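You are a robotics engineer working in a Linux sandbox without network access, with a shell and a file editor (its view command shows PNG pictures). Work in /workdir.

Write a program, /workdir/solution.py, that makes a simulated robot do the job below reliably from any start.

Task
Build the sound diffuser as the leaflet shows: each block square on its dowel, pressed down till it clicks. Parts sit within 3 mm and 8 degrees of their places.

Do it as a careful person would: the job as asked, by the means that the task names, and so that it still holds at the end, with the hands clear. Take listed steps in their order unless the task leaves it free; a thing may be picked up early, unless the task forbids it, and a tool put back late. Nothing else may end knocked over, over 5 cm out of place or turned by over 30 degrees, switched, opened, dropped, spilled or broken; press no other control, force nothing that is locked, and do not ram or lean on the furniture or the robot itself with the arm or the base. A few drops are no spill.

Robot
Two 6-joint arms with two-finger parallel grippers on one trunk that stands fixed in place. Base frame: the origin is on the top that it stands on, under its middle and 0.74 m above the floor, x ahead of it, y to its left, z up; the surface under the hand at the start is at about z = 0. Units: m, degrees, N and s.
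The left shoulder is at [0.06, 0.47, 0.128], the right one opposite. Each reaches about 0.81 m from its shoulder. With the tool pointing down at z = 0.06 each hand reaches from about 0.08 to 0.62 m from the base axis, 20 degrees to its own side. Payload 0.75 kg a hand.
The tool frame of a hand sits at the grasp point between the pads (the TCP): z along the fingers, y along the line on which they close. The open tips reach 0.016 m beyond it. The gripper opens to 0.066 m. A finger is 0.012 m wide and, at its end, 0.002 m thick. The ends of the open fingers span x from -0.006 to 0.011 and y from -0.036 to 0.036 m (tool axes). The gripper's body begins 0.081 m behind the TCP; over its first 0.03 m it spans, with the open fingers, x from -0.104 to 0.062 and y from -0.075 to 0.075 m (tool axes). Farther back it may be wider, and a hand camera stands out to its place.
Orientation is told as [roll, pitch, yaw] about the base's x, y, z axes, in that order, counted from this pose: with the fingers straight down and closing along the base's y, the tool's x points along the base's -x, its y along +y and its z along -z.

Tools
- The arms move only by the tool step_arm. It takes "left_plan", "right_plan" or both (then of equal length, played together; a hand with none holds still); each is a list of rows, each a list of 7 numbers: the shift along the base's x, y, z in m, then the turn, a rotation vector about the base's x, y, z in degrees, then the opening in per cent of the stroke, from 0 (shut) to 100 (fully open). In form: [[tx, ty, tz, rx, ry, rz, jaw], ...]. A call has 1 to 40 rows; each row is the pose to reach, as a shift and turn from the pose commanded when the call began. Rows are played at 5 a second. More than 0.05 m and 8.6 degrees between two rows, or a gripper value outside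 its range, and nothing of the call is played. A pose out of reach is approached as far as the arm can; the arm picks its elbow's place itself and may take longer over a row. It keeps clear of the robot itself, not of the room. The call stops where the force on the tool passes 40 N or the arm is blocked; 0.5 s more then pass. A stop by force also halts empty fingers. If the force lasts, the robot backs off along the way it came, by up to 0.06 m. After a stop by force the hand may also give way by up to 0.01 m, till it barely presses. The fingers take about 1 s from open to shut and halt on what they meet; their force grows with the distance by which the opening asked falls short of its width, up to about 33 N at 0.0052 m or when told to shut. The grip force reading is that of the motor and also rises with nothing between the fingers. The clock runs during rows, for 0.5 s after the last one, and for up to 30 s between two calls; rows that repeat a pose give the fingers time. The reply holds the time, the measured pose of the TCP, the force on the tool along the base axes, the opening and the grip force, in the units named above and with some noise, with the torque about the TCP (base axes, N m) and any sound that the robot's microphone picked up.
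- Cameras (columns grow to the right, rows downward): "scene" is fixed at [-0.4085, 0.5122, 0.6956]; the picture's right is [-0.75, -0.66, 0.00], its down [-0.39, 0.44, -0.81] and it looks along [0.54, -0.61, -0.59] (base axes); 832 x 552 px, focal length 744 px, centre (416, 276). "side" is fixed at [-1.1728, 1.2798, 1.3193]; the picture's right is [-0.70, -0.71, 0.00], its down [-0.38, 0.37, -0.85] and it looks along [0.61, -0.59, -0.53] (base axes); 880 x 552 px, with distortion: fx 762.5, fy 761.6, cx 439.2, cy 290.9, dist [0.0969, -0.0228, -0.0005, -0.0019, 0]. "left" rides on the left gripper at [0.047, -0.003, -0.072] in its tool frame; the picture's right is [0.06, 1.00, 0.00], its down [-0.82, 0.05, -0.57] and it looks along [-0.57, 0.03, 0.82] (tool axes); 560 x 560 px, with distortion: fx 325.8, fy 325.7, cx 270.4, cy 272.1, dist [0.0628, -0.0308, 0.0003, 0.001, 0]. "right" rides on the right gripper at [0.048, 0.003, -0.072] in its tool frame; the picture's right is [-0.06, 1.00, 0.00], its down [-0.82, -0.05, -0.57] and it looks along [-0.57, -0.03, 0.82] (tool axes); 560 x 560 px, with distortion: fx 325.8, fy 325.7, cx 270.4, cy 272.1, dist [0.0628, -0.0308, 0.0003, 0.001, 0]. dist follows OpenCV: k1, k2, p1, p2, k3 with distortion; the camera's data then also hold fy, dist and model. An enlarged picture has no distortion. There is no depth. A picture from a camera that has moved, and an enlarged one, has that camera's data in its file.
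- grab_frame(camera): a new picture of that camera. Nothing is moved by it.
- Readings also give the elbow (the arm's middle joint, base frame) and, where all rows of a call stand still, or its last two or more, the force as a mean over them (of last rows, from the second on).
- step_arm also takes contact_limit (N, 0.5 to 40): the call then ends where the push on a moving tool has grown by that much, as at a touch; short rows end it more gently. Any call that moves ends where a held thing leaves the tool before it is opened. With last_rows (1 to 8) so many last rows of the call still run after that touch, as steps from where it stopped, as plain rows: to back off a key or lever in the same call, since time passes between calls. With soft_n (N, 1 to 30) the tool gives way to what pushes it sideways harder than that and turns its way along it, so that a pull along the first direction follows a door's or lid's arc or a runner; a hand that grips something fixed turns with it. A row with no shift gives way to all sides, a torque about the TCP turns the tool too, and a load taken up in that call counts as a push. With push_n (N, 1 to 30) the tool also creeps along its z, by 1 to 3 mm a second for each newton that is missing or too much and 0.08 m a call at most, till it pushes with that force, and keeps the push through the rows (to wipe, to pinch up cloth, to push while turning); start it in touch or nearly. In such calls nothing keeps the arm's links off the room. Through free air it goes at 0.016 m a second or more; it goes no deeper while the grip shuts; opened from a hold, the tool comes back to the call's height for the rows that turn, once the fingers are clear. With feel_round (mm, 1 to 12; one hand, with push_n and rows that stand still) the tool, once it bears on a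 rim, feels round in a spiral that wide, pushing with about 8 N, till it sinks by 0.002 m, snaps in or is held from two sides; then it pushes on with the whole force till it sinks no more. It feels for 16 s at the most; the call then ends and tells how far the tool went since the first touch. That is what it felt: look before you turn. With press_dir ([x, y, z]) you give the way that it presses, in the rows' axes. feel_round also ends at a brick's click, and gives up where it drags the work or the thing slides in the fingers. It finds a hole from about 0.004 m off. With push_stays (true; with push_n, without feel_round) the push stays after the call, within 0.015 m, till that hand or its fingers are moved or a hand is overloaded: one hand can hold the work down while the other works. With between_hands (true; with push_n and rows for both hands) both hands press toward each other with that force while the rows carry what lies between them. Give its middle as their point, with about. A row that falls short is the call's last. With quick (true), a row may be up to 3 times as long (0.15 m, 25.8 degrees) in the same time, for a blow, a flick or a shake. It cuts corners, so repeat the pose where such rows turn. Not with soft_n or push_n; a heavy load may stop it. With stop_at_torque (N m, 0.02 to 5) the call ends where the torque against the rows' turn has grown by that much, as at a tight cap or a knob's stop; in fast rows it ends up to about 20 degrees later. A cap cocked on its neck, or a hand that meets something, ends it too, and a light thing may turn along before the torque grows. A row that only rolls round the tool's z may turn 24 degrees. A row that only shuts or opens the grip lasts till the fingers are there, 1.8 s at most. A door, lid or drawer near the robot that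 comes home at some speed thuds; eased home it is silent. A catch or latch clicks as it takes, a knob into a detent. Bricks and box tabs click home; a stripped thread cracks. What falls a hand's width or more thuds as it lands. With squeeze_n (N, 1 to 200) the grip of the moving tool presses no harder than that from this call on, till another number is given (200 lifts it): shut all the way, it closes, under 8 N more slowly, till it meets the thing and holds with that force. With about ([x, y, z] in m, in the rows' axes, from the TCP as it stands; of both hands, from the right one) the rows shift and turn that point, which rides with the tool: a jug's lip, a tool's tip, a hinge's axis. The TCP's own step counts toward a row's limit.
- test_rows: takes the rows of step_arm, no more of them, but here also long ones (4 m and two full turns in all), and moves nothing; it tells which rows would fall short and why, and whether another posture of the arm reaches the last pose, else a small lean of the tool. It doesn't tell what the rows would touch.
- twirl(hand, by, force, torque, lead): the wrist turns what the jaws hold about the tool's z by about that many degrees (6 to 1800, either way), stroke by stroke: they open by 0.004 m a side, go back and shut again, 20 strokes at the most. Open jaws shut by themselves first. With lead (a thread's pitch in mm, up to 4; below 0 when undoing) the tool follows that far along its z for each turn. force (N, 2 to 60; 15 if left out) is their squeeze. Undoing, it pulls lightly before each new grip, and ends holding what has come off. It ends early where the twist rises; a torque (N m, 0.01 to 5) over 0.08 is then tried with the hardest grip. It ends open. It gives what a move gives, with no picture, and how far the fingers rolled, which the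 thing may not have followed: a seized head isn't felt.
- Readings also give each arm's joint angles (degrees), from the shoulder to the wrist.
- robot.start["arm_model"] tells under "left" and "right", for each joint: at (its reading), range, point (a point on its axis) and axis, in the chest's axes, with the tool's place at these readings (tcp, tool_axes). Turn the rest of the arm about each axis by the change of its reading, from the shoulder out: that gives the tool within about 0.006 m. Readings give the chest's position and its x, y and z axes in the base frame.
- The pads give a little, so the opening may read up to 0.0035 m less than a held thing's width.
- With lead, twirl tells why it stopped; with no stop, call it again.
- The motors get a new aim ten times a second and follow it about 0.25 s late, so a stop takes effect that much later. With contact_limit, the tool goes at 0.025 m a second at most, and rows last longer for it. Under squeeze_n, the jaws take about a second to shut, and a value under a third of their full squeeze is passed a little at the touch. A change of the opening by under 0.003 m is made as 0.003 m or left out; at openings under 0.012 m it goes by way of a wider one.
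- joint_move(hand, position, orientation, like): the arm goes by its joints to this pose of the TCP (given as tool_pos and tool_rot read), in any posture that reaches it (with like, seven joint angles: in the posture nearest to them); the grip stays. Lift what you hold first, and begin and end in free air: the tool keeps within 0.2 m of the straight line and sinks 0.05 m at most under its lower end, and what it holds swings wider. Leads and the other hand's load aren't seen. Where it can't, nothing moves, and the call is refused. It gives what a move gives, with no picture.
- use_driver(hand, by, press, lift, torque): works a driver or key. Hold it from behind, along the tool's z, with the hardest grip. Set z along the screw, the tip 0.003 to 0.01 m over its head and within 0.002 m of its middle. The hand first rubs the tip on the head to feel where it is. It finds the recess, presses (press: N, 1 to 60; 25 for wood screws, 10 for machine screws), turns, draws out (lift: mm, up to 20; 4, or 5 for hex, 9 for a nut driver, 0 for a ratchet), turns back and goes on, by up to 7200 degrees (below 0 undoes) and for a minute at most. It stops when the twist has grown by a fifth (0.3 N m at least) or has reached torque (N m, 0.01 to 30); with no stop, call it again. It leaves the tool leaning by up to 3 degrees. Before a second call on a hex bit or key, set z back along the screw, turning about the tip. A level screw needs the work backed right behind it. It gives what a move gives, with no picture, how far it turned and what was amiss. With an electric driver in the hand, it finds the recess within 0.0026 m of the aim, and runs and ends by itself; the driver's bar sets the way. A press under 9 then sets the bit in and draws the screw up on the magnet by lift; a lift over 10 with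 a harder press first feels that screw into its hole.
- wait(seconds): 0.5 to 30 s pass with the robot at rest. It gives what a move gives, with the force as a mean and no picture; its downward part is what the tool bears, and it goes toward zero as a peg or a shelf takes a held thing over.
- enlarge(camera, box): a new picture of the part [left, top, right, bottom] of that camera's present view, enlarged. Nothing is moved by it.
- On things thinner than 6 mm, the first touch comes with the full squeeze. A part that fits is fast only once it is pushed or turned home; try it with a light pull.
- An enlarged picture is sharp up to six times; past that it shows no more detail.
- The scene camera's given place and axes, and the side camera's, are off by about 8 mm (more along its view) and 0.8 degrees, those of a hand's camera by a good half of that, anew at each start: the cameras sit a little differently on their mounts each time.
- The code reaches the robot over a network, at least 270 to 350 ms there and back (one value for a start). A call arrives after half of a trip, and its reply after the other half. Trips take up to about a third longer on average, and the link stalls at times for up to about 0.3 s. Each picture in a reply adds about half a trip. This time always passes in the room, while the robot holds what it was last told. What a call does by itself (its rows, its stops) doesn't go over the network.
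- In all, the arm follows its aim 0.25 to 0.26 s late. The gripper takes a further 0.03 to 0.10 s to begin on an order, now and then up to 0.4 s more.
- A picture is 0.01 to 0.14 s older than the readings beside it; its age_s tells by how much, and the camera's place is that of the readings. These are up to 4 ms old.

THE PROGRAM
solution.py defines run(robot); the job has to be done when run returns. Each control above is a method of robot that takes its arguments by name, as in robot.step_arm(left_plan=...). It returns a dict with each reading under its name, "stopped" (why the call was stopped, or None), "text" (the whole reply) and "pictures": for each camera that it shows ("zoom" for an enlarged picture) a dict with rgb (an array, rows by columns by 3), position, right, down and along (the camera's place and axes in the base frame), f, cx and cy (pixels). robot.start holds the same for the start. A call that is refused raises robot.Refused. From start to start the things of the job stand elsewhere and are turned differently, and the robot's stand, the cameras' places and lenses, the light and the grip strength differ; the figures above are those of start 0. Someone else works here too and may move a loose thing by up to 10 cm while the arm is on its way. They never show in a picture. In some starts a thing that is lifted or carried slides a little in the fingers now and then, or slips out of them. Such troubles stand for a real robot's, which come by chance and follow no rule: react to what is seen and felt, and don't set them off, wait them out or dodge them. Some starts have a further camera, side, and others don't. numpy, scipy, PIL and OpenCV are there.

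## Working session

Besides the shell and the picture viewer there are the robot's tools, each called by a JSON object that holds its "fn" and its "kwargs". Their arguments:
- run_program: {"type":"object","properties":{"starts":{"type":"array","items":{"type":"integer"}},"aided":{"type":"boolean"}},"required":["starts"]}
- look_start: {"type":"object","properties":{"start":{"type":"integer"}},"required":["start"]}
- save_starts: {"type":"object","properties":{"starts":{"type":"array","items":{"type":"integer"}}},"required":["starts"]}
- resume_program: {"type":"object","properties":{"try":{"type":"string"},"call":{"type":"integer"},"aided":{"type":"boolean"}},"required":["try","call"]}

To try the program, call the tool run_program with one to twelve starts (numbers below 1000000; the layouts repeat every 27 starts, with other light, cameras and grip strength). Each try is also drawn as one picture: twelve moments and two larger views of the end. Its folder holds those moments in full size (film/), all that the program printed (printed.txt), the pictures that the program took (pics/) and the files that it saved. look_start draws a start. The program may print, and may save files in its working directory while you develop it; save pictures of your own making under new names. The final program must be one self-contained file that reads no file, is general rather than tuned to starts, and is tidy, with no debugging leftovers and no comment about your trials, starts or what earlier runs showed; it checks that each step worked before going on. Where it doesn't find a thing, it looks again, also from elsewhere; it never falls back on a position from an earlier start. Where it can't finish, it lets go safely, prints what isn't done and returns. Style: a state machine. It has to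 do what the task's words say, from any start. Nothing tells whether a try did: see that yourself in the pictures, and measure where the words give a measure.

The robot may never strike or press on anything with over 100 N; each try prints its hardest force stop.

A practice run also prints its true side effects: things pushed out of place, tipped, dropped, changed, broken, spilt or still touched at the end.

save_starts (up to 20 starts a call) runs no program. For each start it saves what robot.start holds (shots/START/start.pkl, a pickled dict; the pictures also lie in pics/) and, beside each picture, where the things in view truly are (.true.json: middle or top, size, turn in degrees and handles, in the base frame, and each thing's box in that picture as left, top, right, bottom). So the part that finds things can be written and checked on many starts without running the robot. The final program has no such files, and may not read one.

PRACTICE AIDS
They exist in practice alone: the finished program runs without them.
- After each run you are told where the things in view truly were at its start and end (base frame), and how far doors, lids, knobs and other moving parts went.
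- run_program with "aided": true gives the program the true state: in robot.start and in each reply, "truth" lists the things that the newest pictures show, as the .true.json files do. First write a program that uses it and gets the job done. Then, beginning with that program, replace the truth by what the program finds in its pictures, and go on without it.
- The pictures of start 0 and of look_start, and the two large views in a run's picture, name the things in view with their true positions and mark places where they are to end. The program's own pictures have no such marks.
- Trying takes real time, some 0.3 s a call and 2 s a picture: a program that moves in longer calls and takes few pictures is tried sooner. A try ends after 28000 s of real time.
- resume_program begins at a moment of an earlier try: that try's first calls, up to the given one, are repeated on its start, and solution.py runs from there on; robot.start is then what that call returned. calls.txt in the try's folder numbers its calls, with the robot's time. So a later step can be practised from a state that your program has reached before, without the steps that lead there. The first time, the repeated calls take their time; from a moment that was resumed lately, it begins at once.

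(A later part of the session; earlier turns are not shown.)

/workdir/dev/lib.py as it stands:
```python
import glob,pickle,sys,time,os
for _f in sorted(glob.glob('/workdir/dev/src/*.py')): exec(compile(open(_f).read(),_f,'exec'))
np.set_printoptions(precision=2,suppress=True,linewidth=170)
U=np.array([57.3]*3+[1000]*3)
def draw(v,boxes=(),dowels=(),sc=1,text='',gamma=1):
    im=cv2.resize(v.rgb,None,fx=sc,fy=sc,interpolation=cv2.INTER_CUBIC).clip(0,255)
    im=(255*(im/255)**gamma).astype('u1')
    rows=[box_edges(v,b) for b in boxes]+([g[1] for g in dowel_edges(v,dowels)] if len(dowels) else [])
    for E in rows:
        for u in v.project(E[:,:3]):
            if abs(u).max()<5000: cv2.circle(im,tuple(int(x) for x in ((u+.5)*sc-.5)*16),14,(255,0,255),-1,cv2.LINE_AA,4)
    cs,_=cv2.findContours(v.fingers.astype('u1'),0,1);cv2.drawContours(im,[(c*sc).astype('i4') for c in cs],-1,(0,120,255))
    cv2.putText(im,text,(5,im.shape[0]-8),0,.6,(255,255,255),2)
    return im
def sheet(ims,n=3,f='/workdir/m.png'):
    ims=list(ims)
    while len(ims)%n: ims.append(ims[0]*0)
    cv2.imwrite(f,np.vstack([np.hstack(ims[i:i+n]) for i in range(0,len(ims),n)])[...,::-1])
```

```bash
cd /workdir/dev; cat src/e_plan.py
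```

```text
# --------------------------------------------------------------------------------------- planning

PAD = np.array([0.0, 0.0, 0.012])       # where the fingers pinch, in the tool's frame
TAKE_GAP, LEAVE_GAP = 0.054, 0.047      # openings round a loose block and round a seated one
ROOM = 0.012                            # kept to everything on the way

Grasp = namedtuple("Grasp", "lean roll depth by_top cost")  # the lean from the block's axis, the pads' depth under its top
Hold = namedtuple("Hold", "cost pose tool slot")            # pose is the block's, turned so that the grasp fits it
Move = namedtuple("Move", "block side grasp start end")     # with no grasp, the block is slid along the table


def usual_grasps(colour):
    """By the top, shallow enough to clear the neighbours on the board; or by the body, to turn a block over."""
    by_top = [Grasp(lean * DEG, 0, sink - 0.004 * np.cos(lean * DEG) - 0.011 * np.sin(lean * DEG), True, cost + abs(lean - 18) / 80)
              for lean in (10, 18, 26, 33, 40) for sink, cost in ((0.036, 0.0), (0.023, 0.15), (0.017, 0.7))]
    by_body = [Grasp(sign * lean * DEG, 0, LENGTH[colour] * (0.38 if lean < 90 else 0.5), False, abs(lean - 48) / 150)
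               for lean in (40, 48, 56, 66, 78, 90, 132) for sign in (-1, 1)]
    return list(itertools.product(SHOULDER, by_top + by_body))


def awkward_grasps(colour):
    """To get a block out of a tight place: near its ends, and with the hand tipped sideways."""
    length, hand, block = LENGTH[colour], hand_points(TAKE_GAP), Block(colour, np.eye(4))
    grasps = [Grasp(sign * lean * DEG, roll * DEG, depth, False, 0.5 + abs(roll) / 8)
              for lean in (0, 15, 30, 45, 60, 75, 90, 105, 120, 135) for sign in (-1, 1) for roll in (0, -9, 9, -18, 18)
              for depth in (0.012, length / 2, length - 0.012)]
    return [(side, grasp) for grasp in grasps for side in SHOULDER
            if (box_distances(apply(grasp_pose(colour, grasp), hand[:, :3]), [block]) > hand[:, 3]).all()]


def grasp_pose(colour, grasp):
    """The tool in the block's frame."""
    axes = tool_axes(0, grasp.lean, grasp.roll)
    return frame(axes, Z * (LENGTH[colour] / 2 - grasp.depth) - axes @ PAD)


def entry_height(board, slot):
    """How far above its seat a block clears the dowel and the neighbours."""
    return max([DOWEL_HEIGHT, *board.neighbours(slot).values()])


def hold_cost(world, side, tool, lift, gap, boxes):
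    """How awkward a tool pose is that has to be reached from lift above; None where it can't be done."""
    postures = reach(side, tool), reach(side, shift(z=lift) @ tool)
    if postures[0] is None or postures[1] is None:
        return None
    clear = world.clearance(side, postures[0], hand_points(gap), boxes)
    if clear < 0.0015 or world.clearance(side, postures[1], hand_points(gap), []) < 0.0015:
        return None
    slack = min((postures - JOINT_LOW).min(), (JOINT_HIGH - postures).min())
    twist = 0.08 * abs(postures[0][3]) + 0.04 * abs(postures[0][5])
    failed = sum(distance(pose, tool) < 0.02 and angle(pose, tool) < 13 * DEG for pose in world.mishaps[side])
    return max(0, 1 - clear / 0.01) ** 2 + 0.4 * max(0, 1 - slack / (12 * DEG)) + twist + 1.5 * failed


def holds(world, colour, pose, grasps, boxes, slot=None):
    """The ways to hold a block at this pose, by (arm, grasp)."""
    lift, gap = (0.04, TAKE_GAP) if slot is None else (entry_height(world.board, slot) + 0.008, LEAVE_GAP)
    quarters, found = [pose @ frame(rz(k * np.pi / 2)) for k in range(4)], {}
    for side, grasp in grasps:
        if grasp.by_top and abs(pose[2, 2]) < 0.7 or not grasp.by_top and slot is not None:
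            continue
        relative = grasp_pose(colour, grasp)
        for turned in quarters:
            tool = turned @ relative
            if tool[2, 2] < 0.05 and abs(tool[2, 1]) < 0.72:
                cost = hold_cost(world, side, tool, lift, gap, boxes)
                if cost is not None:
                    keep_cheaper(found, (side, grasp), Hold(cost + grasp.cost / 2, turned, tool, slot))
    return found


def keep_cheaper(table, key, hold):
    if key not in table or hold.cost < table[key].cost:
        table[key] = hold


def discomfort(world, block):
    """For each cell, by how much it is too cramped for a block, and by how much it is out of the arms' easy reach."""
    taken = np.uint8(world.heights > 0)
    for box in world.boxes(block):
        GRID.fill(taken, box.corners(), 1)
    room = cv2.distanceTransform(1 - taken, cv2.DIST_L2, 5) * GRID.cell
    places = GRID.points()
    arm_length = np.min([np.linalg.norm(places[..., :2] - shoulder[:2], axis=2) for shoulder in SHOULDER.values()], axis=0)
    return np.maximum(0.08 - room, 0), np.maximum([0.08 - places[..., 0], 0.2 - arm_length, arm_length - 0.58], 0).sum(0)


def spots(world, block, count, clear_of=None):
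    """Free places on the table, as (cost, place): roomy ones on the block's way to the board come first."""
    (cramped, remote), places = discomfort(world, block), GRID.points()
    cost = 15 * cramped + sum(np.linalg.norm(places[..., :2] - pose[:2, 3], axis=2) for pose in (block.pose, world.board.pose))
    cost[(cramped > 0.038) | (remote > 0)] = 99
    if clear_of is not None:
        cost[np.linalg.norm(places[..., :2] - clear_of.pose[:2, 3], axis=2) < 0.18] = 99
    found = []
    while len(found) < count and cost.min() < 99:
        row, column = np.unravel_index(cost.argmin(), cost.shape)
        found.append((cost[row, column], places[row, column]))
        cv2.circle(cost, (int(column), int(row)), int(0.045 / GRID.cell), 99, -1)
    return found


def rests(world, block, count, lying_too, clear_of=None):
    """Poses in which a block can be left on the table, as (cost, pose)."""
    postures = [(yaw, False) for yaw in (0, 30, 60)] + [(yaw, True) for yaw in range(0, 360, 60) if lying_too]
    rested = [(cost, resting(block.colour, place, yaw * DEG, lying))
              for cost, place in spots(world, block, count, clear_of) for yaw, lying in postures]
    boxes = world.boxes(block)
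    return [(cost, other.pose) for cost, other in rested if world.has_room(other, boxes)]


def plan_move(world, block, side_in_use, thorough, clear_of=None):
    """The first move of the shortest chain that ends with the block on a dowel, or well clear of another; or None."""
    colour, board, boxes = block.colour, world.board, world.obstacles(block)
    grasps, onward, stops = usual_grasps(colour), {}, None
    starts = holds(world, colour, block.pose, grasps, boxes)
    if thorough:
        awkward = holds(world, colour, block.pose, awkward_grasps(colour), boxes)
        starts.update(sorted(awkward.items(), key=lambda item: item[1].cost)[:4])
        grasps += [key for key in starts if key not in grasps]
    if not starts:
        return None
    if clear_of is None:
        goals = [(board.pose @ seat_pose(colour, slot), slot) for slot in board.open_slots(colour)]
    else:
        goals = [(pose, None) for _, pose in rests(world, block, 6, True, clear_of)]
    for pose, slot in goals:
        for key, hold in holds(world, colour, pose, grasps, boxes, slot).items():
            keep_cheaper(onward, key, hold)
    for _ in range(5 if thorough else 2):
        choices = [(starts[key].cost + onward[key].cost + 0.15 * (key[0] != side_in_use), key) for key in starts if key in onward]
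        if choices:
            key = min(choices)[1]
            return Move(block, *key, starts[key], onward[key])
        if stops is None:
            stops = [(cost, holds(world, colour, pose, grasps, boxes))
                     for cost, pose in rests(world, block, 20 if thorough else 7, thorough)]
        before = dict(onward)
        for cost, ways in stops:
            rest = min([ways[key].cost + before[key].cost for key in ways if key in before], default=None)
            for key, hold in ways.items() if rest is not None else ():
                keep_cheaper(onward, key, hold._replace(cost=2 + cost + rest + hold.cost))
    return None


def fingertip(tool):
    """The lowest point of the shut fingers when the tool is turned like this, in the tool's frame."""
    return shift(FINGER[0 if tool[2, 0] > 0 else 2, 0], 0, TIP)


def touches(world, point, sides, boxes):
    """The ways to put a shut hand's fingertips on a point, as (cost, arm, tool pose), best first."""
    found = []
    for side, yaw, lean, roll in itertools.product(sides, range(0, 360, 30), (-40, -25, -10, 10, 25, 40), (0, -22, 22)):
        axes = tool_axes(yaw * DEG, lean * DEG, roll * DEG)
        tool = frame(axes, point) @ inverse(fingertip(axes))
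        cost = hold_cost(world, side, tool, 0.04, 0, boxes)
        if cost is not None:
            found.append((cost + (abs(lean) + abs(roll)) / 100, side, tool))
    return sorted(found, key=lambda touch: touch[0])


def plan_slide(world, block):
    """A move that slides a low, level block toward the open with the fingertips on its top, or None."""
    boxes, body = world.obstacles(block), apply(block.pose, LATTICE * block.half)
    top = body[body[:, 2] > body[:, 2].max() - 0.004]
    if len(top) < 25 or top[0, 2] > 0.055:
        return None
    least = np.minimum(world.room(body, boxes) - 0.001, 0.008)
    badness, slides = sum(discomfort(world, block)), []
    for yaw in np.concatenate([np.arange(24) * 15 * DEG, [heading(way * block.pose[:3, k]) for way in (-1, 1) for k in range(3)]]):
        steps = np.arange(0.015, 0.2, 0.015)[:, None] * rz(yaw)[:, 0]
        steps = list(itertools.takewhile(lambda step: (world.room(body + step, boxes) > least).all(), steps))
        slides += [(15 * badness[GRID.index(top + step)].mean() + np.linalg.norm(step), step) for step in steps[2:]]
    ways = touches(world, top.mean(0), SHOULDER, boxes)[:60]
    for _, step in sorted(slides, key=lambda slide: slide[0]):
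        for cost, side, tool in ways:
            if all(hold_cost(world, side, shift(*step * share) @ tool, 0.04, 0, boxes) is not None for share in (1, 0.5, 0.25, 0.75)):
                return Move(block, side, None, Hold(cost, block.pose, tool, None),
                            Hold(0, shift(*step) @ block.pose, shift(*step) @ tool, None))
    return None


def plans(world, blocks, side_in_use):
    """Moves that get one of these blocks on, or None, from the plainest to the last resort."""
    yield from (plan_slide(world, block) for block in blocks[:1] if block.failures % 4 == 3)
    yield from (plan_move(world, block, side_in_use, thorough) for thorough in (False, True) for block in blocks)
    crowding = sorted(itertools.product(world.blocks, blocks), key=lambda pair: distance(pair[0].pose, pair[1].pose))
    yield from (plan_move(world, other, side_in_use, True, block)
                for other, block in crowding if 0 < distance(other.pose, block.pose) < 0.13)
    yield from (plan_slide(world, block) for block in blocks)


def waypoints(side, start, goal):
    """Postures to go by: above and behind either end, and with the arm tucked in, where the wrist can turn."""
    found = []
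    for q in (start, goal):
        pose, inward = forward(side, q), rz(q[0]) @ -X
        found += [reach(side, shift(*(inward * drawn + Z * rise)) @ pose)
                  for rise in (0.03, 0.06, 0.1, 0.15, 0.21) for drawn in (0, 0.04, 0.1, -0.04)]
        found += [reach(side, shift(z=rise) @ pose @ shift(z=-0.07)) for rise in (0.01, 0.06)]
        found += [np.array([turn, *np.multiply(tuck, DEG), q[5]])
                  for turn in (q[0], 0.75 * q[0], (start[0] + goal[0]) / 2, -30 * DEG * OUTWARD[side])
                  for tuck in ((-15, 105, 0, 85), (-3, 85, 0, 70))]
        found += list(np.clip(q + np.random.default_rng(0).normal((0, -10, -10, 0, 0, 0), 14, (16, 6)) * DEG, JOINT_LOW, JOINT_HIGH))
    return [q for q in found if q is not None]


def find_way(world, side, start, goal, points, boxes):
    """The shortest path by waypoints that keeps clear of everything; it may be as tight as its ends near them."""
    ends = []
    for q in (start, goal):
        clear = world.clearances(side, q, points, boxes)
        ends.append((forward(side, q), np.minimum(clear, max(clear.min(), 0.002)) - 0.002))

    def free(q):
        tool = forward(side, q)
        needed = np.minimum(*(least + 0.1 * distance(tool, end) for end, least in ends))
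        return (world.clearances(side, q, points, boxes) > np.minimum(needed, ROOM)).all()

    @functools.lru_cache(maxsize=None)
    def free_leg(a, b):
        count = 2 * len(swing(side, nodes[a], nodes[b]))
        coarse_first = sorted(range(1, count), key=lambda k: -(k & -k))
        return all(free(nodes[a] + (nodes[b] - nodes[a]) * k / count) for k in coarse_first)

    nodes = [start, goal]
    if not free_leg(0, 1):
        nodes += [q for q in waypoints(side, start, goal) if free(q)]
    costs = np.array([[effort(a, b) + 0.1 for b in nodes] for a in nodes])
    while True:
        lengths, before = dijkstra(costs, indices=1, return_predecessors=True)
        if np.isinf(lengths[0]):
            raise NoWay(f"no free way for the {side} arm")
        legs = [(0, before[0])]
        while legs[-1][1] != 1:
            legs.append((legs[-1][1], before[legs[-1][1]]))
        blocked = next((leg for leg in legs if not free_leg(*leg)), None)
        if blocked is None:
            return [q for a, b in legs for q in [*swing(side, nodes[a], nodes[b]), nodes[b]]]
        costs[blocked] = costs[blocked[::-1]] = np.inf


def vantages(world, arm, target, distances, leans=(-10, 5, 20), rolls=(0,)):
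    """Postures from which the arm's camera sees a point."""
    points, boxes, found = hand_points(arm.gap), world.obstacles(), []
    for yaw, lean, roll, away in itertools.product(range(0, 360, 30), leans, rolls, distances):
        q = reach(arm.side, arm.looking(target, away, tool_axes(yaw * DEG, lean * DEG, roll * DEG)), 3 * DEG)
        if q is not None and world.clearance(arm.side, q, points, boxes) > 0.025:
            found.append(q)
    return found


def effort(start, goal):
    return float(np.linalg.norm((goal - start) * [2, 1.5, 1, 1, 1, 0.5]))
```

```bash
cd /workdir/dev; head -300 src/f_job.py
```

```text
# ---------------------------------------------------------------------------------------- the job

SURVEY = ((0.10, 0.03), (0.13, 0.22), (0.30, 0.26), (0.30, 0.46), (0.52, 0.46), (0.57, 0.29), (0.48, 0.08))  # x, y outward
IN_HAND = np.array([0.8 * DEG, 2 * DEG, 0.8 * DEG, 0.002, 0.001, 0.002])        # how far a held block may be off
AIMS = [radius * np.array([np.cos(2.4 * k), np.sin(2.4 * k)])                   # for the hole, in a widening spiral
        for k, radius in enumerate(0.0007 * np.sqrt(np.maximum(np.arange(16) - 1, 0)))]
PUSHES = (0, 18, 24, 30, 35)                                                    # N
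SLIDING = 5                                                                     # N on a block that is slid
SIGHTINGS = 8                                                                   # of the board, to calibrate an arm
PATIENCE = 48                                                                   # steps and troubles spent on one block


def percent(gap):
    return 100 * gap / STROKE


class Job:
    """The state machine: each state is a method that returns the next one."""

    def __init__(self, robot):
        self.robot = robot
        self.arms = {side: Arm(robot, side) for side in SHOULDER}
        self.arm = self.arms["left"]
        self.world = World()
        self.surveyed = False
        self.views = []         # of the survey or the search under way
        self.move = None        # the move under way
        self.held = None        # the pose of its block in the tool's frame, while that is in the fingers
        self.place = None       # where a trouble came up that hasn't been looked into yet
        self.tries = 0          # since the last block went home

    def run(self):
        faults = (Trouble, self.robot.Refused, np.linalg.LinAlgError)
        state = self.begin
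        while state is not None and self.tries < PATIENCE + 8:
            try:
                state = state()
            except faults as trouble:
                print(f"{state.__name__}: {trouble}")
                self.tries += 1
                state = self.recover
        if self.held is not None:
            with contextlib.suppress(*faults):
                self.abandon()
        left = [f"{len(self.world.board.open_slots(colour))} {colour}" for colour in LENGTH if self.world.board.open_slots(colour)]
        print(f"Not done: {', '.join(left)} blocks are still to be fitted." if left else "All blocks are pressed home.")

    # -------------------------------------------------------------------------------------- moving

    def tool_points(self):
        """The hand and what it holds, as rows of point and margin."""
        points = hand_points(self.arm.gap)
        if self.held is None:
            return points
        return np.vstack([points, np.pad(apply(self.held, LATTICE * self.move.block.half), ((0, 0), (0, 1)))])

    def obstacles(self):
        return self.world.obstacles(None if self.held is None else self.move.block)

    def height(self):
        """Of the lowest point of the hand and what it holds."""
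        return apply(self.arm.pose, self.tool_points()[:, :3])[:, 2].min()

    def posture(self, tool):
        """Joint angles for a tool pose that the move under way needs."""
        arm, world = self.arm, self.world
        q = reach(arm.side, tool, -5 * DEG)
        if q is None or world.clearance(arm.side, q, hand_points(arm.gap), world.obstacles(self.move.block)) < -0.002:
            raise Trouble(f"the {arm.side} hand can't get to where the {self.move.block.colour} block needs it")
        return q

    def travel(self, goal):
        self.arm.follow(find_way(self.world, self.arm.side, self.arm.q, goal, self.tool_points(), self.obstacles()))

    def rise(self):
        """Goes straight up till everything on the table is below, as far as the arm reaches and has room."""
        arm, points = self.arm, self.tool_points()
        least = np.minimum(self.world.clearances(arm.side, arm.q, points, []), 0.002) - 0.004

        def possible(q):
            return q[2] > JOINT_LOW[2] - 6 * DEG and q[4] > 4 * DEG and (self.world.clearances(arm.side, q, points, []) > least).all()

        path = straight(arm.side, arm.pose, shift(z=max(0.15 - self.height(), 0)) @ arm.pose, 0.012)
        arm.follow([arm.q, *itertools.takewhile(possible, path)])
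        arm.resync()

    def parking(self, side):
        return solve(side, frame(tool_axes(0), (0.3, 0.44 * OUTWARD[side], 0.24)))

    def use(self, side):
        """Makes this the arm at work, with the other one out of the way."""
        if side != self.arm.side:
            self.travel(self.parking(self.arm.side))
            self.arm = self.arms[side]

    def tool_for(self, block_pose):
        return block_pose @ inverse(self.held)

    def over_seat(self, height, aside=(0, 0)):
        """The tool pose that has the held block this far above its seat."""
        board, end = self.world.board.pose, self.move.end
        quarter = round(heading(board[:3, :3].T @ end.pose[:3, 0]) / (np.pi / 2))
        return self.tool_for(board @ seat_pose(self.move.block.colour, end.slot) @ frame(rz(quarter * np.pi / 2), (*aside, height)))

    def foot(self):
        return self.held @ shift(z=-self.move.block.half[2])

    def foot_offset(self):
        """Where the held block's hole is, from the foot of its dowel."""
        return (inverse(self.world.board.pose @ slot_pose(self.move.end.slot)) @ self.arm.pose @ self.foot())[:3, 3]

    def feel_way(self, level, aside, tolerance):
        """Lowers the block lightly past a level at which it may catch, aiming anew till it gets by."""
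        arm, drift = self.arm, np.zeros(2)
        for aim in aside + AIMS:
            arm.line(self.over_seat(level + 0.003, aim - drift), 0.008)
            self.sight()
            arm.settle(self.over_seat(level + 0.002, aim - drift), tolerance, self.foot(), 3)
            arm.line(self.over_seat(level - 0.009, aim - drift), 0.003)
            offset = self.foot_offset()
            if offset[2] < level - 0.0045:
                return
            drift = np.clip(drift + 0.4 * (offset[:2] - aim), -0.002, 0.002)
        raise Trouble(f"the {self.move.block.colour} block doesn't go down")

    def touch(self, tool, tip):
        """Shuts the fingers and sets their tips down at this pose."""
        self.arm.grip(SHUT)
        self.travel(self.posture(shift(z=0.03) @ tool))
        self.arm.settle(shift(z=0.018) @ tool, 0.0015, tip, 3)
        self.arm.line(tool, 0.003)

    def bear_down(self, tool, point):
        """Presses harder step by step, till there is a click."""
        for first, force in zip(PUSHES, PUSHES[1:]):
            if not self.arm.clicked:
                self.arm.push(tool, point, force, first)

    def note_seated(self):
        self.world.seat(self.move.block, self.move.end.slot)
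        self.tries = 0

    def let_go(self, gap):
        """Opens the fingers and lifts them off the block."""
        self.arm.grip(percent(gap))
        self.held = None
        self.arm.line(shift(z=self.move.grasp.depth + 0.024) @ self.arm.pose, 0.012)

    def abandon(self):
        """Lowers the held block till it rests on something, and leaves it there."""
        arm = self.arm
        arm.play(straight(arm.side, arm.pose, shift(z=-self.height()) @ arm.pose, 0.005), contact_limit=8)
        self.let_go(TAKE_GAP)

    # ------------------------------------------------------------------------------------- looking

    def look(self):
        view = self.arm.view(self.world.tone)
        self.world.tone = view.table
        return view

    def look_from(self, postures):
        """A view from the first of these postures that the arm gets to; None if there is none."""
        for q in postures[:5]:
            with contextlib.suppress(NoWay):
                self.travel(q)
                return self.look()
        return None

    def look_at(self, target, distances, unlike=(), leans=(-10, 5, 20)):
        """A view of a point from a handy place, away from where the given views were taken."""
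        def cost(q):
            eye = forward(self.arm.side, q) @ self.arm.mount
            return effort(self.arm.q, q) - 25 * min([0.15, *(distance(eye, view.pose) for view in unlike)])

        return self.look_from(sorted(vantages(self.world, self.arm, target, distances, leans), key=cost))

    def collect(self, targets, distances=(0.27, 0.32)):
        """Adds a view of each of these points to the views."""
        for target in targets:
            view = self.look_at(np.array(target), distances, self.views[-4:])
            self.views += [view] if view else []

    def sweep(self):
        """Views of the table's half on the side of the arm at work."""
        self.collect([(x, y * OUTWARD[self.arm.side], 0.02) for x, y in SURVEY])

    def find_board(self, radius, turn):
        """Looks for the board this far round its last pose; returns the view that shows it, or None."""
        board, tried = self.world.board, []
        for aside in (0 * X, -0.08 * X, 0.08 * X, 0.12 * Y, -0.12 * Y):
            view = self.look_at(board.pose[:3, 3] + aside, (0.36,), tried, leans=(5, 20, 35))
            if view:
                tried.append(view)
                fit = board.search(view, radius, turn, self.world.blocks)
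                if fit.support > 0.6 and fit.count > 90:
                    board.pose = fit.pose
                    return view
        return None

    def check_board(self, view):
        """Corrects the board's pose by a view; tells whether the view showed it where it was expected."""
        fit = self.world.board.refit(view, self.world.blocks)
        if fit.support > 0.5 and fit.count > 20:
            self.world.board.pose = fit.pose
        return self.world.board.pose is fit.pose

    def relocate(self, view, block):
        """Corrects a loose block's pose, and which end has the hole, by a close view."""
        others = self.world.boxes(block)
        fit = max((fit_block(view, block, spread(0.7, 5, 4, 2), radii, others) for radii in ((8, 4, 2), (24, 12, 6, 3, 2))),
                  key=lambda fit: fit.support)
        if fit.support < 0.55 or fit.count < 12:
            raise Trouble(f"the {block.colour} block isn't where it was")
        block.pose, block.hole = fit.pose, min(block.hole, 2)
        block.add_evidence(2 * hole_evidence(view, block, others))

    def check_grip(self):
        if not self.arm.holds():
            raise Trouble(f"the {self.move.block.colour} block has left the fingers")

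    def check_hold(self, *other_guesses):
        """Measures how the block sits in the fingers; returns the view, or None if that doesn't show it."""
        self.check_grip()
        view, block = self.look(), self.move.block
        others = self.world.boxes(block)

        def fit_from(pose, radii):
            return fit_block(view, Block(block.colour, pose), IN_HAND, radii, others, held=True)

        best = max((fit_from(view.tool @ held, (6, 3, 2)) for held in (self.held, *other_guesses)), key=lambda fit: fit.support)
        if best.support < 0.7:
            for turn, slide in itertools.product((0, -6, 6, -14, 14, -26, 26), (0, 0.004, 0.009, -0.004)):
                slipped = shift(z=-slide) @ view.tool @ frame(ry(turn * DEG), PAD) @ shift(*-PAD) @ self.held
                fit = fit_from(slipped, (12, 6, 3, 2))
                best = fit if fit.support > best.support + 0.08 else best
        if best.support > 0.5:
            self.held = inverse(view.tool) @ best.pose
        block.pose = view.tool @ self.held
        return view if best.support > 0.5 else None

    def sight(self):
        """Measures the held block and the board in one picture."""
        view = self.check_hold()
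        if view is None:
            raise Trouble(f"can't see how the {self.move.block.colour} block sits in the fingers")
        if not self.check_board(view):
            raise Trouble("the board isn't where it was")
        self.posture(self.over_seat(0.004))

    # ---------------------------------------------------------------------------- states: the start

    def begin(self):
        for self.arm in self.arms.values():
            self.arm.resync()
            self.travel(self.parking(self.arm.side))
        return self.study

    def study(self):
        """Each arm finds the board, calibrates itself on it, and looks over its half of the table."""
        world = self.world = World()
        sightings, self.views = [], []
        for side in sorted(self.arms, key=lambda side: side != self.arm.side):
            self.use(side)
            view = self.find_board(0.2, np.pi / 2)
            postures = vantages(world, self.arm, world.board.pose[:3, 3], (0.25, 0.32, 0.4), (-5, 10, 25, 40), (-25, 0, 25))
            tried, wanted = [], len(sightings) + SIGHTINGS
            while view and len(tried) < 2 * SIGHTINGS:
                tried.append(self.arm.q)
                self.views.append(view)
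                fit = world.board.search(view, 0.06, 10 * DEG)
                if fit.support > 0.6 and fit.count > 60:
                    sightings.append((view, inverse(view.pose) @ fit.pose))
                    misfits = calibrate(self.arms, world.board, sightings)
                if len(sightings) == wanted:
                    break
                postures.sort(key=lambda q: 0.3 * effort(self.arm.q, q) - min(effort(q, old) for old in tried))
                view = self.look_from(postures)
            if len(sightings) < wanted or np.sort(misfits)[-3] > 12:
                raise Trouble(f"the {side} arm's views of the board are too few or don't agree")
            self.sweep()
        return self.survey

    def survey(self):
        """Finds the blocks in those views and maps everything else."""
        world = self.world
        for view in self.views:
            self.arms[view.side].locate(view)
        world.find_blocks(self.views)
        world.carve(self.views)
        self.surveyed, self.views = True, []
        self.place = world.board.pose[:3, 3] if world.missing() else None
        return self.choose

    # ------------------------------------------------------------------------- states: one move

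    def choose(self):
        """Takes up the leaflet's first step that isn't done, with the block that is easiest to get."""
        world = self.world
        colours = [colour for colour in LENGTH if world.board.open_slots(colour)]
```

```bash
cd /workdir/dev; tail -n +301 src/f_job.py; cat trace.py e4.py
```

```text
        if not colours or self.tries >= PATIENCE:
            return self.finish
        self.tries += 1
        if self.place is not None:
            return self.search
        blocks = [block for block in world.blocks if block.colour == colours[0]]
        blocks.sort(key=lambda block: (block.failures, block.pose[2, 2] < 0.9, distance(block.pose, self.arm.pose)))
        self.move = next(filter(None, plans(world, blocks, self.arm.side)), None)
        if self.move is None:
            raise Trouble(f"no way to take a {colours[0]} block" if blocks else f"no {colours[0]} block in sight")
        return self.approach if self.move.block.hole >= 1 or abs(self.move.block.pose[2, 2]) > 0.7 else self.peek

    def peek(self):
        """Looks at an end of a lying block, to learn which one has the hole."""
        block = self.move.block
        self.use(self.move.side)

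        def cost(q):
            eye = forward(self.arm.side, q) @ self.arm.mount
            end, size = nearer_end(eye, block)
            sight_line = np.linspace(apply(block.pose, Z * end * block.half[2]), eye[:3, 3], 20)
            screened = box_distances(sight_line, self.world.boxes(block)).min() < 0.008
            return effort(self.arm.q, q) - 300 * min(size, 0.03) + 20 * screened

        view = self.look_from(sorted(vantages(self.world, self.arm, block.pose[:3, 3], (0.18, 0.24), (10, 22, 34)), key=cost))
        block.hole = max(block.hole, 1)
        if view:
            self.relocate(view, block)
            block.hole = max(block.hole, 1)
        return self.choose

    def approach(self):
        """Looks at the block from just short of the grasp; after a failure, from elsewhere."""
        world, (block, side, grasp, start, _) = self.world, self.move
        self.use(side)
        self.arm.resync()
        self.arm.jaw = percent(TAKE_GAP)
        stands = [reach(side, shift(z=up) @ start.tool @ shift(z=-back)) for up in (0.015, 0.035, 0.06) for back in (0.065, 0.045)]
        stands = [q for q in stands if q is not None and world.clearance(side, q, hand_points(TAKE_GAP), world.obstacles()) > 0.006]
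        view = self.look_from(stands if block.failures % 3 < 2 else []) or self.look_at(block.pose[:3, 3], (0.16, 0.2, 0.26))
        if view is None:
            raise Trouble(f"no view of the {block.colour} block")
        before = block.pose
        self.relocate(view, block)
        if world.forget([view]):
            raise Trouble("a block has been moved")
        if distance(block.pose, before) > 0.008 or angle(block.pose, before) > 10 * DEG:
            return self.choose
        motion = block.pose @ inverse(before)
        self.move = self.move._replace(start=start._replace(pose=motion @ start.pose, tool=motion @ start.tool))
        return self.take if grasp else self.slide

    def slide(self):
        """Draws a block that can't be taken where it is toward the open, with the fingertips on its top."""
        arm, (block, _, _, start, end) = self.arm, self.move
        tip = fingertip(start.tool)
        self.touch(start.tool, tip)
        arm.rub(start.tool, shift(z=-0.004) @ start.tool, tip, SLIDING)
        lower = shift(z=((arm.pose - start.tool) @ tip)[2, 3] - 0.003)
        arm.rub(lower @ start.tool, lower @ end.tool, tip, SLIDING)
        self.world.mishaps[arm.side].append(start.tool)
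        arm.line(shift(z=0.04) @ arm.pose, 0.012)
        self.rise()
        arm.grip(percent(TAKE_GAP))
        block.pose, block.failures, self.place = end.pose, 0, end.pose[:3, 3]
        return self.search

    def take(self):
        arm, (block, _, grasp, start, end) = self.arm, self.move
        self.travel(self.posture(shift(z=0.038) @ start.tool))
        arm.line(start.tool, 0.012)
        if arm.settle(start.tool, 0.0013, tries=3) > 0.004:
            raise Trouble("something is in the fingers' way")
        arm.grip(SHUT)
        if not arm.holds():
            raise Trouble(f"missed the {block.colour} block")
        as_it_lay = inverse(arm.pose) @ start.pose
        square = frame(tool_axes(0, grasp.lean).T, as_it_lay[:3, 3] * [1, 0, 1])
        self.held = frame(ry(difference(as_it_lay, square)[1]) @ square[:3, :3], square[:3, 3])
        arm.clicked = False
        arm.line(shift(z=0.035) @ start.tool, 0.012)
        self.check_hold(as_it_lay)
        return self.set_down if end.slot is None else self.line_up

    def set_down(self):
        """Rests the block on the table, the way that the next grasp needs."""
        arm, block, end = self.arm, self.move.block, self.move.end
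        self.travel(self.posture(shift(z=0.025) @ self.tool_for(end.pose)))
        self.check_hold()
        tool = self.tool_for(end.pose)
        self.posture(tool)
        arm.line(shift(z=0.005) @ tool, 0.01)
        arm.line(shift(z=-0.0015) @ tool, 0.003)
        self.check_grip()
        block.pose = frame(end.pose[:3, :3], (*(arm.pose @ self.held)[:2, 3], end.pose[2, 3]))
        self.let_go(TAKE_GAP + 0.006)
        return self.choose

    def line_up(self):
        """Brings the block over its dowel."""
        self.travel(self.posture(self.over_seat(entry_height(self.world.board, self.move.end.slot) + 0.012)))
        self.sight()
        return self.enter

    def enter(self):
        """Lowers the block in between its neighbours, past the top of each and shying away from them."""
        around = self.world.board.neighbours(self.move.end.slot)
        for level in sorted(set(around.values()), reverse=True):
            crowd = np.array([(0, 0), *(way for way, height in around.items() if height >= level)])
            self.feel_way(level, -0.0015 * (crowd.max(0) + crowd.min(0)), 0.001)
        return self.insert

    def insert(self):
        """Gets the dowel into the hole."""
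        self.arm.clicked = False
        self.feel_way(DOWEL_HEIGHT, np.zeros(2), 0.0007)
        return self.press

    def press(self):
        self.bear_down(self.over_seat(0), self.foot())
        return self.release

    def release(self):
        """Lets go of a block that is on its dowel: lifted now, it might take the board along."""
        self.move.block.pose = self.arm.pose @ self.held
        if self.arm.clicked:
            self.note_seated()
        self.held = None
        self.arm.follow([self.arm.q])
        self.let_go(LEAVE_GAP)
        return self.choose if self.arm.clicked else self.tamp

    def tamp(self):
        """Presses a block that hasn't clicked yet with the shut fingertips."""
        arm, world, block, slot = self.arm, self.world, self.move.block, self.move.end.slot
        top = apply(world.board.pose @ slot_pose(slot), Z * LENGTH[block.colour])
        ways = touches(world, top, [arm.side], world.obstacles(block))
        if not ways:
            raise Trouble(f"no way to press on the {block.colour} block")
        tool = ways[0][2]
        tip = fingertip(tool)
        self.touch(tool, tip)
        self.bear_down(tool, tip)
        home = arm.clicked or abs((arm.pose @ tip)[2, 3] - top[2]) < 0.0015
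        if home:
            self.note_seated()
        arm.line(shift(z=0.04) @ tool, 0.012)
        arm.grip(percent(TAKE_GAP))
        if not home:
            raise Trouble(f"the {block.colour} block doesn't click")
        return self.choose

    # ---------------------------------------------------------------------------- states: troubles

    def recover(self):
        """Notes what went wrong and gets the hand clear."""
        arm, world, move = self.arm, self.world, self.move
        if self.held is not None and arm.clicked and move.end.slot is not None:
            return self.release
        self.place = arm.pose[:3, 3]
        if move:
            move.block.failures += 1
            world.mishaps[move.side].append((move.start if self.held is None else move.end).tool)
            self.place = move.block.pose[:3, 3] if self.held is None else self.place
        if self.held is not None and not arm.holds():
            world.blocks.remove(move.block)
            self.held = None
        if self.held is None:
            arm.grip(max(arm.jaw, percent(LEAVE_GAP)))
        self.rise()
        if not self.surveyed:
            return self.begin if self.tries < 6 else self.finish
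        return self.choose if self.held is None else self.put_back

    def put_back(self):
        """Rests the held block on the table, on whichever face is easiest."""
        arm, world, (block, _, _, start, _) = self.arm, self.world, self.move
        self.check_hold()
        boxes, ends = world.obstacles(block), []
        for cost, place in [(0, start.pose[:3, 3]), *spots(world, block, 8)]:
            for yaw, lying in itertools.product(np.arange(0, 360, 30) * DEG, (False, True)):
                rested = resting(block.colour, place, yaw, lying)
                for quarter in range(4 if lying else 1) if world.has_room(rested, boxes) else ():
                    pose = rested.pose @ frame(rz(quarter * np.pi / 2))
                    awkward = hold_cost(world, arm.side, self.tool_for(pose), 0.04, TAKE_GAP, boxes)
                    if awkward is not None:
                        ends.append(Hold(cost + awkward + lying, pose, self.tool_for(pose), None))
        if not ends:
            raise Trouble(f"no room to put the {block.colour} block down")
        self.move = self.move._replace(end=min(ends, key=lambda end: end.cost))
        return self.set_down

    def search(self):
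        """Looks round the place of the trouble, and then all over the table, till everything is accounted for."""
        world, suspect = self.world, self.move and self.move.block
        place, self.place, self.views, self.move = (*self.place[:2], 0.03), None, [], None
        view = self.find_board(0.11, 30 * DEG)
        if view:
            self.check_board(view)
        self.collect([place] * 4, (0.24, 0.3))
        world.forget(self.views, suspect)
        for side in (None, *sorted(self.arms, key=lambda side: side != self.arm.side)):
            if side:
                self.use(side)
                self.sweep()
                world.forget(self.views)
            world.find_blocks(self.views)
            world.find_fallen(self.views)
            if not world.missing():
                break
        self.views = []
        return self.choose

    def finish(self):
        self.move = None
        self.travel(self.parking(self.arm.side))
        return None


def run(robot):
    Job(robot).run()


# ---- dev tracing (not part of the final file)
import pickle as _pk, time as _tm, builtins as _bi, traceback as _tb, os as _os
_U=np.array([57.3]*3+[1000]*3)
class _Rec:
    def __init__(s,robot):
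        s._r=robot;s.start=robot.start;s.Refused=robot.Refused;s.f=open('rec.pkl','wb');s.n=0;s.t=0;s._put('start',{},robot.start)
    def _put(s,name,kw,r):
        if isinstance(r,dict): r={**r,'pictures':{k:{**p,'rgb':cv2.imencode('.png',p['rgb'])[1]} for k,p in r['pictures'].items()}}
        _pk.dump((name,kw,r),s.f);s.f.flush()
    def __getattr__(s,name):
        def call(**kw):
            s.n+=1
            try: r=getattr(s._r,name)(**kw)
            except s.Refused as e: s._put(name,kw,str(e));raise
            s._put(name,kw,r);s.t=r.get('time_s',s.t)
            h=[l for l in r['text'].split('\n') if l.startswith('heard')]
            if h or r['stopped']: _log('   <',name,h,r['stopped'])
            return r
        return call
_R=None;_LF=None;_JOB=None;_STOP=globals().get('_STOP')
def _log(*a):
    with np.printoptions(precision=1,suppress=True,linewidth=200):
        _bi.print(f'[{_R.n} {_R.t:.0f}]',*[round(x,2) if isinstance(x,float) else x for x in a],file=_LF,flush=True)
def print(*a):
    _log('!!',*a);_bi.print(f'[{_R.n}]',*[str(x)[:70] for x in a])
def _wrap(cls,name,after=None,before=None):
    f=getattr(cls,name)
    def g(self,*a,**k):
        b=before(self,*a,**k) if before else None
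        r=f(self,*a,**k)
        if after: after(self,r,b,*a,**k)
        return r
    g.__name__=name;setattr(cls,name,g)
def _bl(b): return f'{b.colour} {np.round(b.pose[:3,3]*1e3).astype(int)} z{np.round(b.pose[:3,2],2)} yaw{heading(b.pose[:3,2] if abs(b.pose[2,2])<.7 else b.pose[:3,0])/DEG:.0f} h{b.hole:.1f}'
def _chosen(j,r,b):
    m=j.move
    if r in(j.approach,j.peek): _log('MOVE',_bl(m.block),m.side,f"lean{m.grasp.lean/DEG:.0f} r{m.grasp.roll/DEG:.0f} d{m.grasp.depth*1e3:.0f}" if m.grasp else "SLIDE",round(m.start.cost,2),round(m.end.cost,2),m.end.slot,m.end.pose[:3,3]*1e3,f'cpu{_tm.process_time():.0f}')
def _studied(j,r,b):
    for s,a in j.arms.items(): _log(s,a.offsets/DEG,difference(a.mount,a.given_mount)*_U)
    _log('board',j.world.board.pose[:3,3]*1e3,heading(j.world.board.pose[:3,0])/DEG,'blocks',len(j.world.blocks))
    for x in j.world.blocks: _log('  ',_bl(x))
    _pk.dump(([(x.colour,x.pose,x.hole) for x in j.world.blocks],j.world.board.pose,j.world.heights),open('world.pkl','wb'))
    if _STOP=='study': raise SystemExit
def _searched(j,r,b): _log('SEARCHED missing',j.world.missing(),'new',[_bl(x) for x in j.world.blocks if x not in b],'gone',[_bl(x) for x in b if x not in j.world.blocks])
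_FITS=[]
def _fitted(f,r,b,view,guess,parts,*a,**k): _FITS.append((f,))
def _last(n):
    fs=_FITS[n:];best=max(fs,key=lambda e:e[0].support)[0] if fs else None;del _FITS[:]
    return f'fits{len(fs)} sup{best.support:.2f} n{best.count}' if fs else ''
def _install():
    _wrap(Fit,'__init__',_fitted)
    _wrap(Job,'choose',_chosen);_wrap(Job,'survey',_studied);_wrap(Job,'search',_searched,lambda j:list(j.world.blocks));_wrap(Job,'tamp',lambda j,r,b:_log('TAMPED',j.arm.clicked))
    _wrap(Board,'search',lambda B,f,b,v,*a:_log(' search',v.side,f'{f.support:.2f}/{f.count}',f.pose[:3,3]*1e3,heading(f.pose[:3,0])/DEG))
    _c=calibrate
    def cal(*a):
        m=_c(*a)
        if len(m)%8==0: _log('misfit',m)
        return m
    globals()['calibrate']=cal
    _wrap(Job,'check_hold',lambda j,r,b,*a:_log(' hold',_last(b[0]),difference(j.held,b[1])*_U),lambda j,*a:(len(_FITS),j.held))
    _wrap(Job,'check_board',lambda j,r,b,*a:_log(' board',_last(b[0]),difference(j.world.board.pose,b[1])*_U),lambda j,*a:(len(_FITS),j.world.board.pose))
    _wrap(Job,'relocate',lambda j,r,b,v,k:_log(' seen',_last(max(len(_FITS)-2,0)),difference(k.pose,b)*_U,round(k.hole,1)),lambda j,v,k:k.pose)
    _wrap(Job,'foot_offset',lambda j,r,b:_log('   foot',r*1e3))
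    _wrap(Arm,'settle',lambda a,r,b,*x,**k:_log('   settle',_R.n-b,r*1e3),lambda a,*x,**k:_R.n)
    _wrap(Arm,'push',lambda a,r,b,p,q,f,*x:_log('   push',f,a.reply[a.side+'_wrist_force'],(a.pose@q-p@q)[:3,3]*1e3))
def run(robot):
    global _R,_LF,_JOB
    _R=robot if type(robot).__name__=='Replay' else _Rec(robot);_LF=open('trace.txt','w');_install();_JOB=Job(_R)
    try: _JOB.run()
    except SystemExit: pass
    except Exception: _log(_tb.format_exc());_bi.print(_tb.format_exc()[-120:])
    _bi.print('seated',len(_JOB.world.board.seated),'cpu',round(_tm.process_time()))


_op=Job.press
def _press(self):
    r=_op(self)
    if self.arm.clicked:
        self.arm.follow([self.arm.q]);held,B=self.held,self.world.board.pose
        with contextlib.suppress(Trouble):
            self.sight();_log('SEATED',self.move.block.colour,self.foot_offset()*1e3,(self.world.board.pose[:3,:3].T@self.arm.pose[:3,0]).round(1))
        self.held,self.world.board.pose=held,B
    return r
_press.__name__='press';Job.press=_press
```

```bash
cd /workdir; ls runs | tail -30; cat dev/tr.sh; grep -n "!!" runs/023_start5/trace.txt runs/023_start2/trace.txt; df -h /workdir | tail -1; pgrep -af mem
```

```text
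020_start9
021_start0
021_start11
021_start2
021_start6
021_start9
022_start0
022_start1
022_start11
022_start16
022_start18
022_start19
022_start2
022_start3
022_start4
022_start5
022_start8
022_start9
023_start0
023_start1
023_start11
023_start16
023_start18
023_start19
023_start2
023_start3
023_start4
023_start5
023_start8
023_start9
#!/bin/bash
# tr.sh run from to
awk -v a=$2 -v b=$3 '{n=substr($1,2)+0} n>=a && n<=b' /workdir/runs/$1/trace.txt | cut -c1-${4:-165}
runs/023_start5/trace.txt:45:[70 181] !! approach: the cream block isn't where it was
runs/023_start5/trace.txt:86:[139 312] !! line_up: can't see how the cream block sits in the fingers
runs/023_start5/trace.txt:641:[1049 2302] !! take: stopped in row 5 (right hand): the held thing left the tool; the commanded pose is now the measured one
runs/023_start5/trace.txt:661:[1103 2435] !! take: stopped in row 5 (left hand): the held thing left the tool; the commanded pose is now the measured one
runs/023_start5/trace.txt:669:[1124 2479] !! take: stopped in row 5 (right hand): the held thing left the tool; the commanded pose is now the measured one
runs/023_start5/trace.txt:717:[1194 2607] !! All blocks are pressed home.
runs/023_start2/trace.txt:321:[511 1032] !! take: something is in the fingers' way
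runs/023_start2/trace.txt:618:[1008 2008] !! take: stopped in row 5 (left hand): the held thing left the tool; the commanded pose is now the measured one
runs/023_start2/trace.txt:662:[1077 2145] !! All blocks are pressed home.
/dev/vda        252G  7.2G   74G   9% /
```

```bash
cd /workdir; dev/tr.sh 023_start5 120 185; echo; dev/tr.sh 023_start2 495 560; cat dev/t12.py
```

```text
[120 272]    settle 3 0.62
[121 274]    foot [2.1 1.  5.7]
[122 277]    < step_arm ['heard: snap'] None
[122 277]    push 18 [1.4, -3.3, 17.0] [ 0.7 -2.1 -0.7]
[124 278]  hold fits1 sup0.80 n61 [ 0.5 -0.3 -0.3 -0.1 -0.2 -0.2]
[124 278]  board fits8 sup0.58 n39 [-0.4  0.1  0.1  0.2 -1.3 -0.2]
[124 278]    foot [ 0.8  0.1 -0.4]
[124 278] SEATED cream [ 0.8  0.1 -0.4] [-1.  -0.  -0.3]
[127 284] MOVE cream [ 265 -223   15] z[-0.  0.  1.] yaw37 h0.7 right lean33 r0 d14 0.5 0.38 (2, 0) [293.8 141.8  43.9] cpu22
[131 294]  seen fits2 sup1.00 n43 [-0.3 -0.4 -0.3  1.  -2.9  0.4] 3.0
[134 300]    settle 1 0.43
[137 304]  hold fits2 sup0.97 n68 [ 0.   0.8 -0.1 -0.4  0.6 -1.2]
[139 312]  hold fits29 sup0.41 n27 [0. 0. 0. 0. 0. 0.]
[139 312] !! line_up: can't see how the cream block sits in the fingers
[142 317]  hold fits29 sup0.44 n29 [0. 0. 0. 0. 0. 0.]
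[144 325]  hold fits29 sup0.49 n33 [0. 0. 0. 0. 0. 0.]
[150 338]  search right 0.76/224 [322.3  60.5  27. ] -89.7
[150 338]  board fits7 sup0.77 n227 [ 0.  -0.1 -0.   0.2  0.  -0.1]
[172 381] SEARCHED missing [] new ['cream [ 268 -224   15] z[-0.  0.  1.] yaw30 h1.4'] gone ['cream [ 267 -223   15] z[0. 0. 1.] yaw-60 h3.0']
[172 381] MOVE cream [ 268 -224   15] z[-0.  0.  1.] yaw30 h1.4 right lean26 r0 d15 0.63 0.35 (0, 1) [374.3 100.8  41.8] cpu28
[175 389]  seen fits2 sup0.94 n29 [ 0.  -0.  -0.1  0.4  0.3 -0.9] 3.1
[177 397]    settle 0 1.07
[180 401]  hold fits2 sup0.99 n70 [-0.3 -0.2  0.2 -0.6  0.6 -2. ]
[182 406]  hold fits1 sup0.96 n68 [ 0.2  0.3  0.   0.2 -0.  -0. ]
[182 406]  board fits7 sup0.76 n61 [-0.5 -0.   0.  -0.6 -1.2  0. ]
[184 409]  hold fits1 sup0.94 n67 [-0.1  0.  -0.  -0.1  0.   0.1]
[184 409]  board fits7 sup0.81 n65 [ 0.3 -0.1 -0.   0.4  0.8  0.6]
[184 409]    settle 0 0.26
[185 412]    foot [-1.   0.1  6.5]

[495 995]    < step_arm ['heard: snap'] None
[495 995]    push 24 [0.6, 2.0, 23.6] [ 0.3  0.7 -1.1]
[497 996]  hold fits1 sup0.94 n60 [ 0.1 -0.3 -0.1 -0.2 -0.1 -0.4]
[497 996]  board fits7 sup0.66 n132 [0.1 0.1 0.1 0.1 0.1 0.1]
[497 996]    foot [-0.9  0.3 -0.5]
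[497 996] SEATED red [-0.9  0.3 -0.5] [ 1.   0.  -0.3]
[500 1002] MOVE red [ 110 -342   18] z[-0.91  0.41 -0.  ] yaw156 h0.0 right SLIDE 0.42 0 None [ 155.1 -264.2   17.9] cpu81
[502 1008]  seen fits2 sup0.97 n56 [ 0.2  0.4 -0.2 -2.9  2.4  1.8] 3.5
[502 1008] MOVE red [ 107 -340   20] z[-0.91  0.41  0.01] yaw156 h3.5 right lean-45 r-18 d12 2.22 4.09 None [ 196. -260.   35.] cpu88
[506 1026]  seen fits2 sup0.97 n59 [-0.1 -0.4  0.   2.9 -0.9  0.2] 4.1
[511 1032]    settle 3 14.49
[511 1032] !! take: something is in the fingers' way
[516 1041]  search right 0.86/216 [317.2  -0.4  28.9] -91.75
[516 1041]  board fits7 sup0.87 n218 [ 0.  -0.   0.   0.1  0.1 -0.1]
[525 1064] SEARCHED missing [] new [] gone []
[525 1064] MOVE red [ 109 -341   19] z[-0.91  0.41 -0.  ] yaw156 h4.1 right SLIDE 0.41 0 None [ 146.9 -275.7   18.9] cpu90
[528 1072]  seen fits2 sup0.98 n51 [-0.2  0.2 -0.3 -0.3  1.1  0.4] 2.0
[532 1079]    settle 2 0.79
[541 1098]  search right 0.88/251 [318.7  -0.8  28.7] -91.65
[541 1098]  board fits7 sup0.89 n253 [ 0.  -0.  -0.   0.   0.  -0.1]
[549 1113] SEARCHED missing [] new [] gone []
[549 1113] MOVE red [ 142 -280   19] z[-0.91  0.41  0.  ] yaw156 h2.0 right lean48 r0 d27 0.07 2.77 None [ 212. -188.   35.] cpu95
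[552 1122]  seen fits2 sup1.00 n54 [-0.4 -0.3 -0.3  1.6  1.7  0.8] 2.8
[554 1126]    settle 0 0.31
[557 1130]  hold fits2 sup1.00 n87 [ 0.3  0.4  0.1 -0.1 -0.2 -0.4]
[560 1138]  hold fits1 sup1.00 n87 [ 0.2 -0.1 -0.1 -0.   0.   0.1]
from lib import *
from replay import records
r=sys.argv[1];ns=[int(x) for x in sys.argv[2].split(',')];ims=[]
for n,name,kw,rep in records(r):
    if n in ns:
        if rep['pictures']: ims.append(cv2.putText(np.ascontiguousarray(list(rep['pictures'].values())[0]['rgb']),str(n),(5,550),0,.7,(255,255,255),2))
        else: print(n,name,rep['text'][:700])
    if n>=max(ns): break
if ims: sheet(ims,min(3,len(ims)))
```

```bash
cd /workdir/dev; python3 t12.py 023_start5 137,139,142,144,180,182; python3 t12.py 023_start2 507,508,509,510,511 | cut -c1-200
```

```text
507 step_arm time_s: 1027.2
left_tool_pos: [0.3042, 0.4402, 0.2375]
left_tool_rot: [0.8, -1.3, 1.8]
left_wrist_force: [0.1, -0.3, 0.2]
left_torque: [0.04, 0.02, -0.01]
left_finger_gap: 0.0469
left_grasp_force: 0.1
left_joint angles: [7.8, -22.1, 0.0, 110.5, -1.0, 90.5, 9.5]
left_elbow: [0.003, 0.4778, 0.4283]
right_tool_pos: [0.0731, -0.3298, 0.0647]
right_tool_rot: [-24.4, -40.7, -20.2]
right_wrist_force: [-0.9, 2.8, -2.1]
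right_torque: [-0.06, -0.05, -0.04]
right_finger_gap: 0.0539
right_grasp_force: 0.1
right_joint angles: [105.1, 1.5, 0.0, 136.7, -14.2, 86.5, 141.1]
right_elbow: [0.0419, -0.4051, 0.4261]
right hand out of reach, approached as far as the arm can: row 2 (row 2: the arm would meet the r
508 step_arm time_s: 1028.4
left_tool_pos: [0.3042, 0.4402, 0.2375]
left_tool_rot: [0.8, -1.3, 1.8]
left_wrist_force: [-0.1, -0.4, 0.3]
left_torque: [-0.01, 0.04, 0.02]
left_finger_gap: 0.0469
left_grasp_force: 0.1
left_joint angles: [7.8, -22.1, 0.0, 110.5, -1.0, 90.5, 9.5]
left_elbow: [0.003, 0.4778, 0.4283]
right_tool_pos: [0.0738, -0.3306, 0.0596]
right_tool_rot: [-24.2, -40.6, -20.3]
right_wrist_force: [-1.1, -0.3, 1.0]
right_torque: [-0.06, 0.05, 0.02]
right_finger_gap: 0.0539
right_grasp_force: 0.0
right_joint angles: [105.0, 2.3, 0.0, 137.1, -14.3, 85.2, 141.5]
right_elbow: [0.041, -0.401, 0.4248]
right hand out of reach, approached as far as the arm can: row 2 (row 2: the arm would meet the robo
509 step_arm time_s: 1029.5
left_tool_pos: [0.3042, 0.4402, 0.2375]
left_tool_rot: [0.8, -1.3, 1.8]
left_wrist_force: [-0.3, 0.6, 0.1]
left_torque: [0.0, 0.01, 0.0]
left_finger_gap: 0.0469
left_grasp_force: 0.1
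left_joint angles: [7.8, -22.1, 0.0, 110.5, -1.0, 90.5, 9.5]
left_elbow: [0.003, 0.4778, 0.4283]
right_tool_pos: [0.0738, -0.3307, 0.0595]
right_tool_rot: [-24.2, -40.7, -20.3]
right_wrist_force: [-0.7, 0.4, 1.6]
right_torque: [-0.08, -0.02, 0.01]
right_finger_gap: 0.0539
right_grasp_force: 0.0
right_joint angles: [105.0, 2.3, 0.0, 137.1, -14.3, 85.2, 141.5]
right_elbow: [0.041, -0.401, 0.4248]
right hand out of reach, approached as far as the arm can: row 1 (row 1: the arm would meet the robot's 
510 step_arm time_s: 1030.5
left_tool_pos: [0.3042, 0.4402, 0.2375]
left_tool_rot: [0.8, -1.3, 1.8]
left_wrist_force: [0.8, -0.3, -0.7]
left_torque: [0.02, 0.0, 0.04]
left_finger_gap: 0.0469
left_grasp_force: 0.1
left_joint angles: [7.8, -22.1, 0.0, 110.5, -1.0, 90.5, 9.5]
left_elbow: [0.003, 0.4778, 0.4283]
right_tool_pos: [0.0739, -0.3308, 0.0595]
right_tool_rot: [-24.2, -40.7, -20.3]
right_wrist_force: [-0.8, -1.3, 1.2]
right_torque: [-0.06, 0.02, 0.0]
right_finger_gap: 0.0539
right_grasp_force: 0.0
right_joint angles: [105.0, 2.3, 0.0, 137.1, -14.3, 85.2, 141.5]
right_elbow: [0.041, -0.401, 0.4248]
right hand out of reach, approached as far as the arm can: row 1 (row 1: the arm would meet the robot's
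511 step_arm time_s: 1031.5
left_tool_pos: [0.3042, 0.4402, 0.2375]
left_tool_rot: [0.8, -1.3, 1.8]
left_wrist_force: [0.4, -0.7, -0.4]
left_torque: [-0.01, 0.0, -0.02]
left_finger_gap: 0.0469
left_grasp_force: 0.0
left_joint angles: [7.8, -22.1, 0.0, 110.5, -1.0, 90.5, 9.5]
left_elbow: [0.003, 0.4778, 0.4283]
right_tool_pos: [0.074, -0.3309, 0.0594]
right_tool_rot: [-24.3, -40.7, -20.3]
right_wrist_force: [-0.1, 0.0, 0.8]
right_torque: [-0.07, 0.01, 0.03]
right_finger_gap: 0.0539
right_grasp_force: 0.1
right_joint angles: [105.0, 2.3, 0.0, 137.2, -14.3, 85.2, 141.5]
right_elbow: [0.0421, -0.4011, 0.425]
right hand out of reach, approached as far as the arm can: row 1 (row 1: the arm would meet the robot
```

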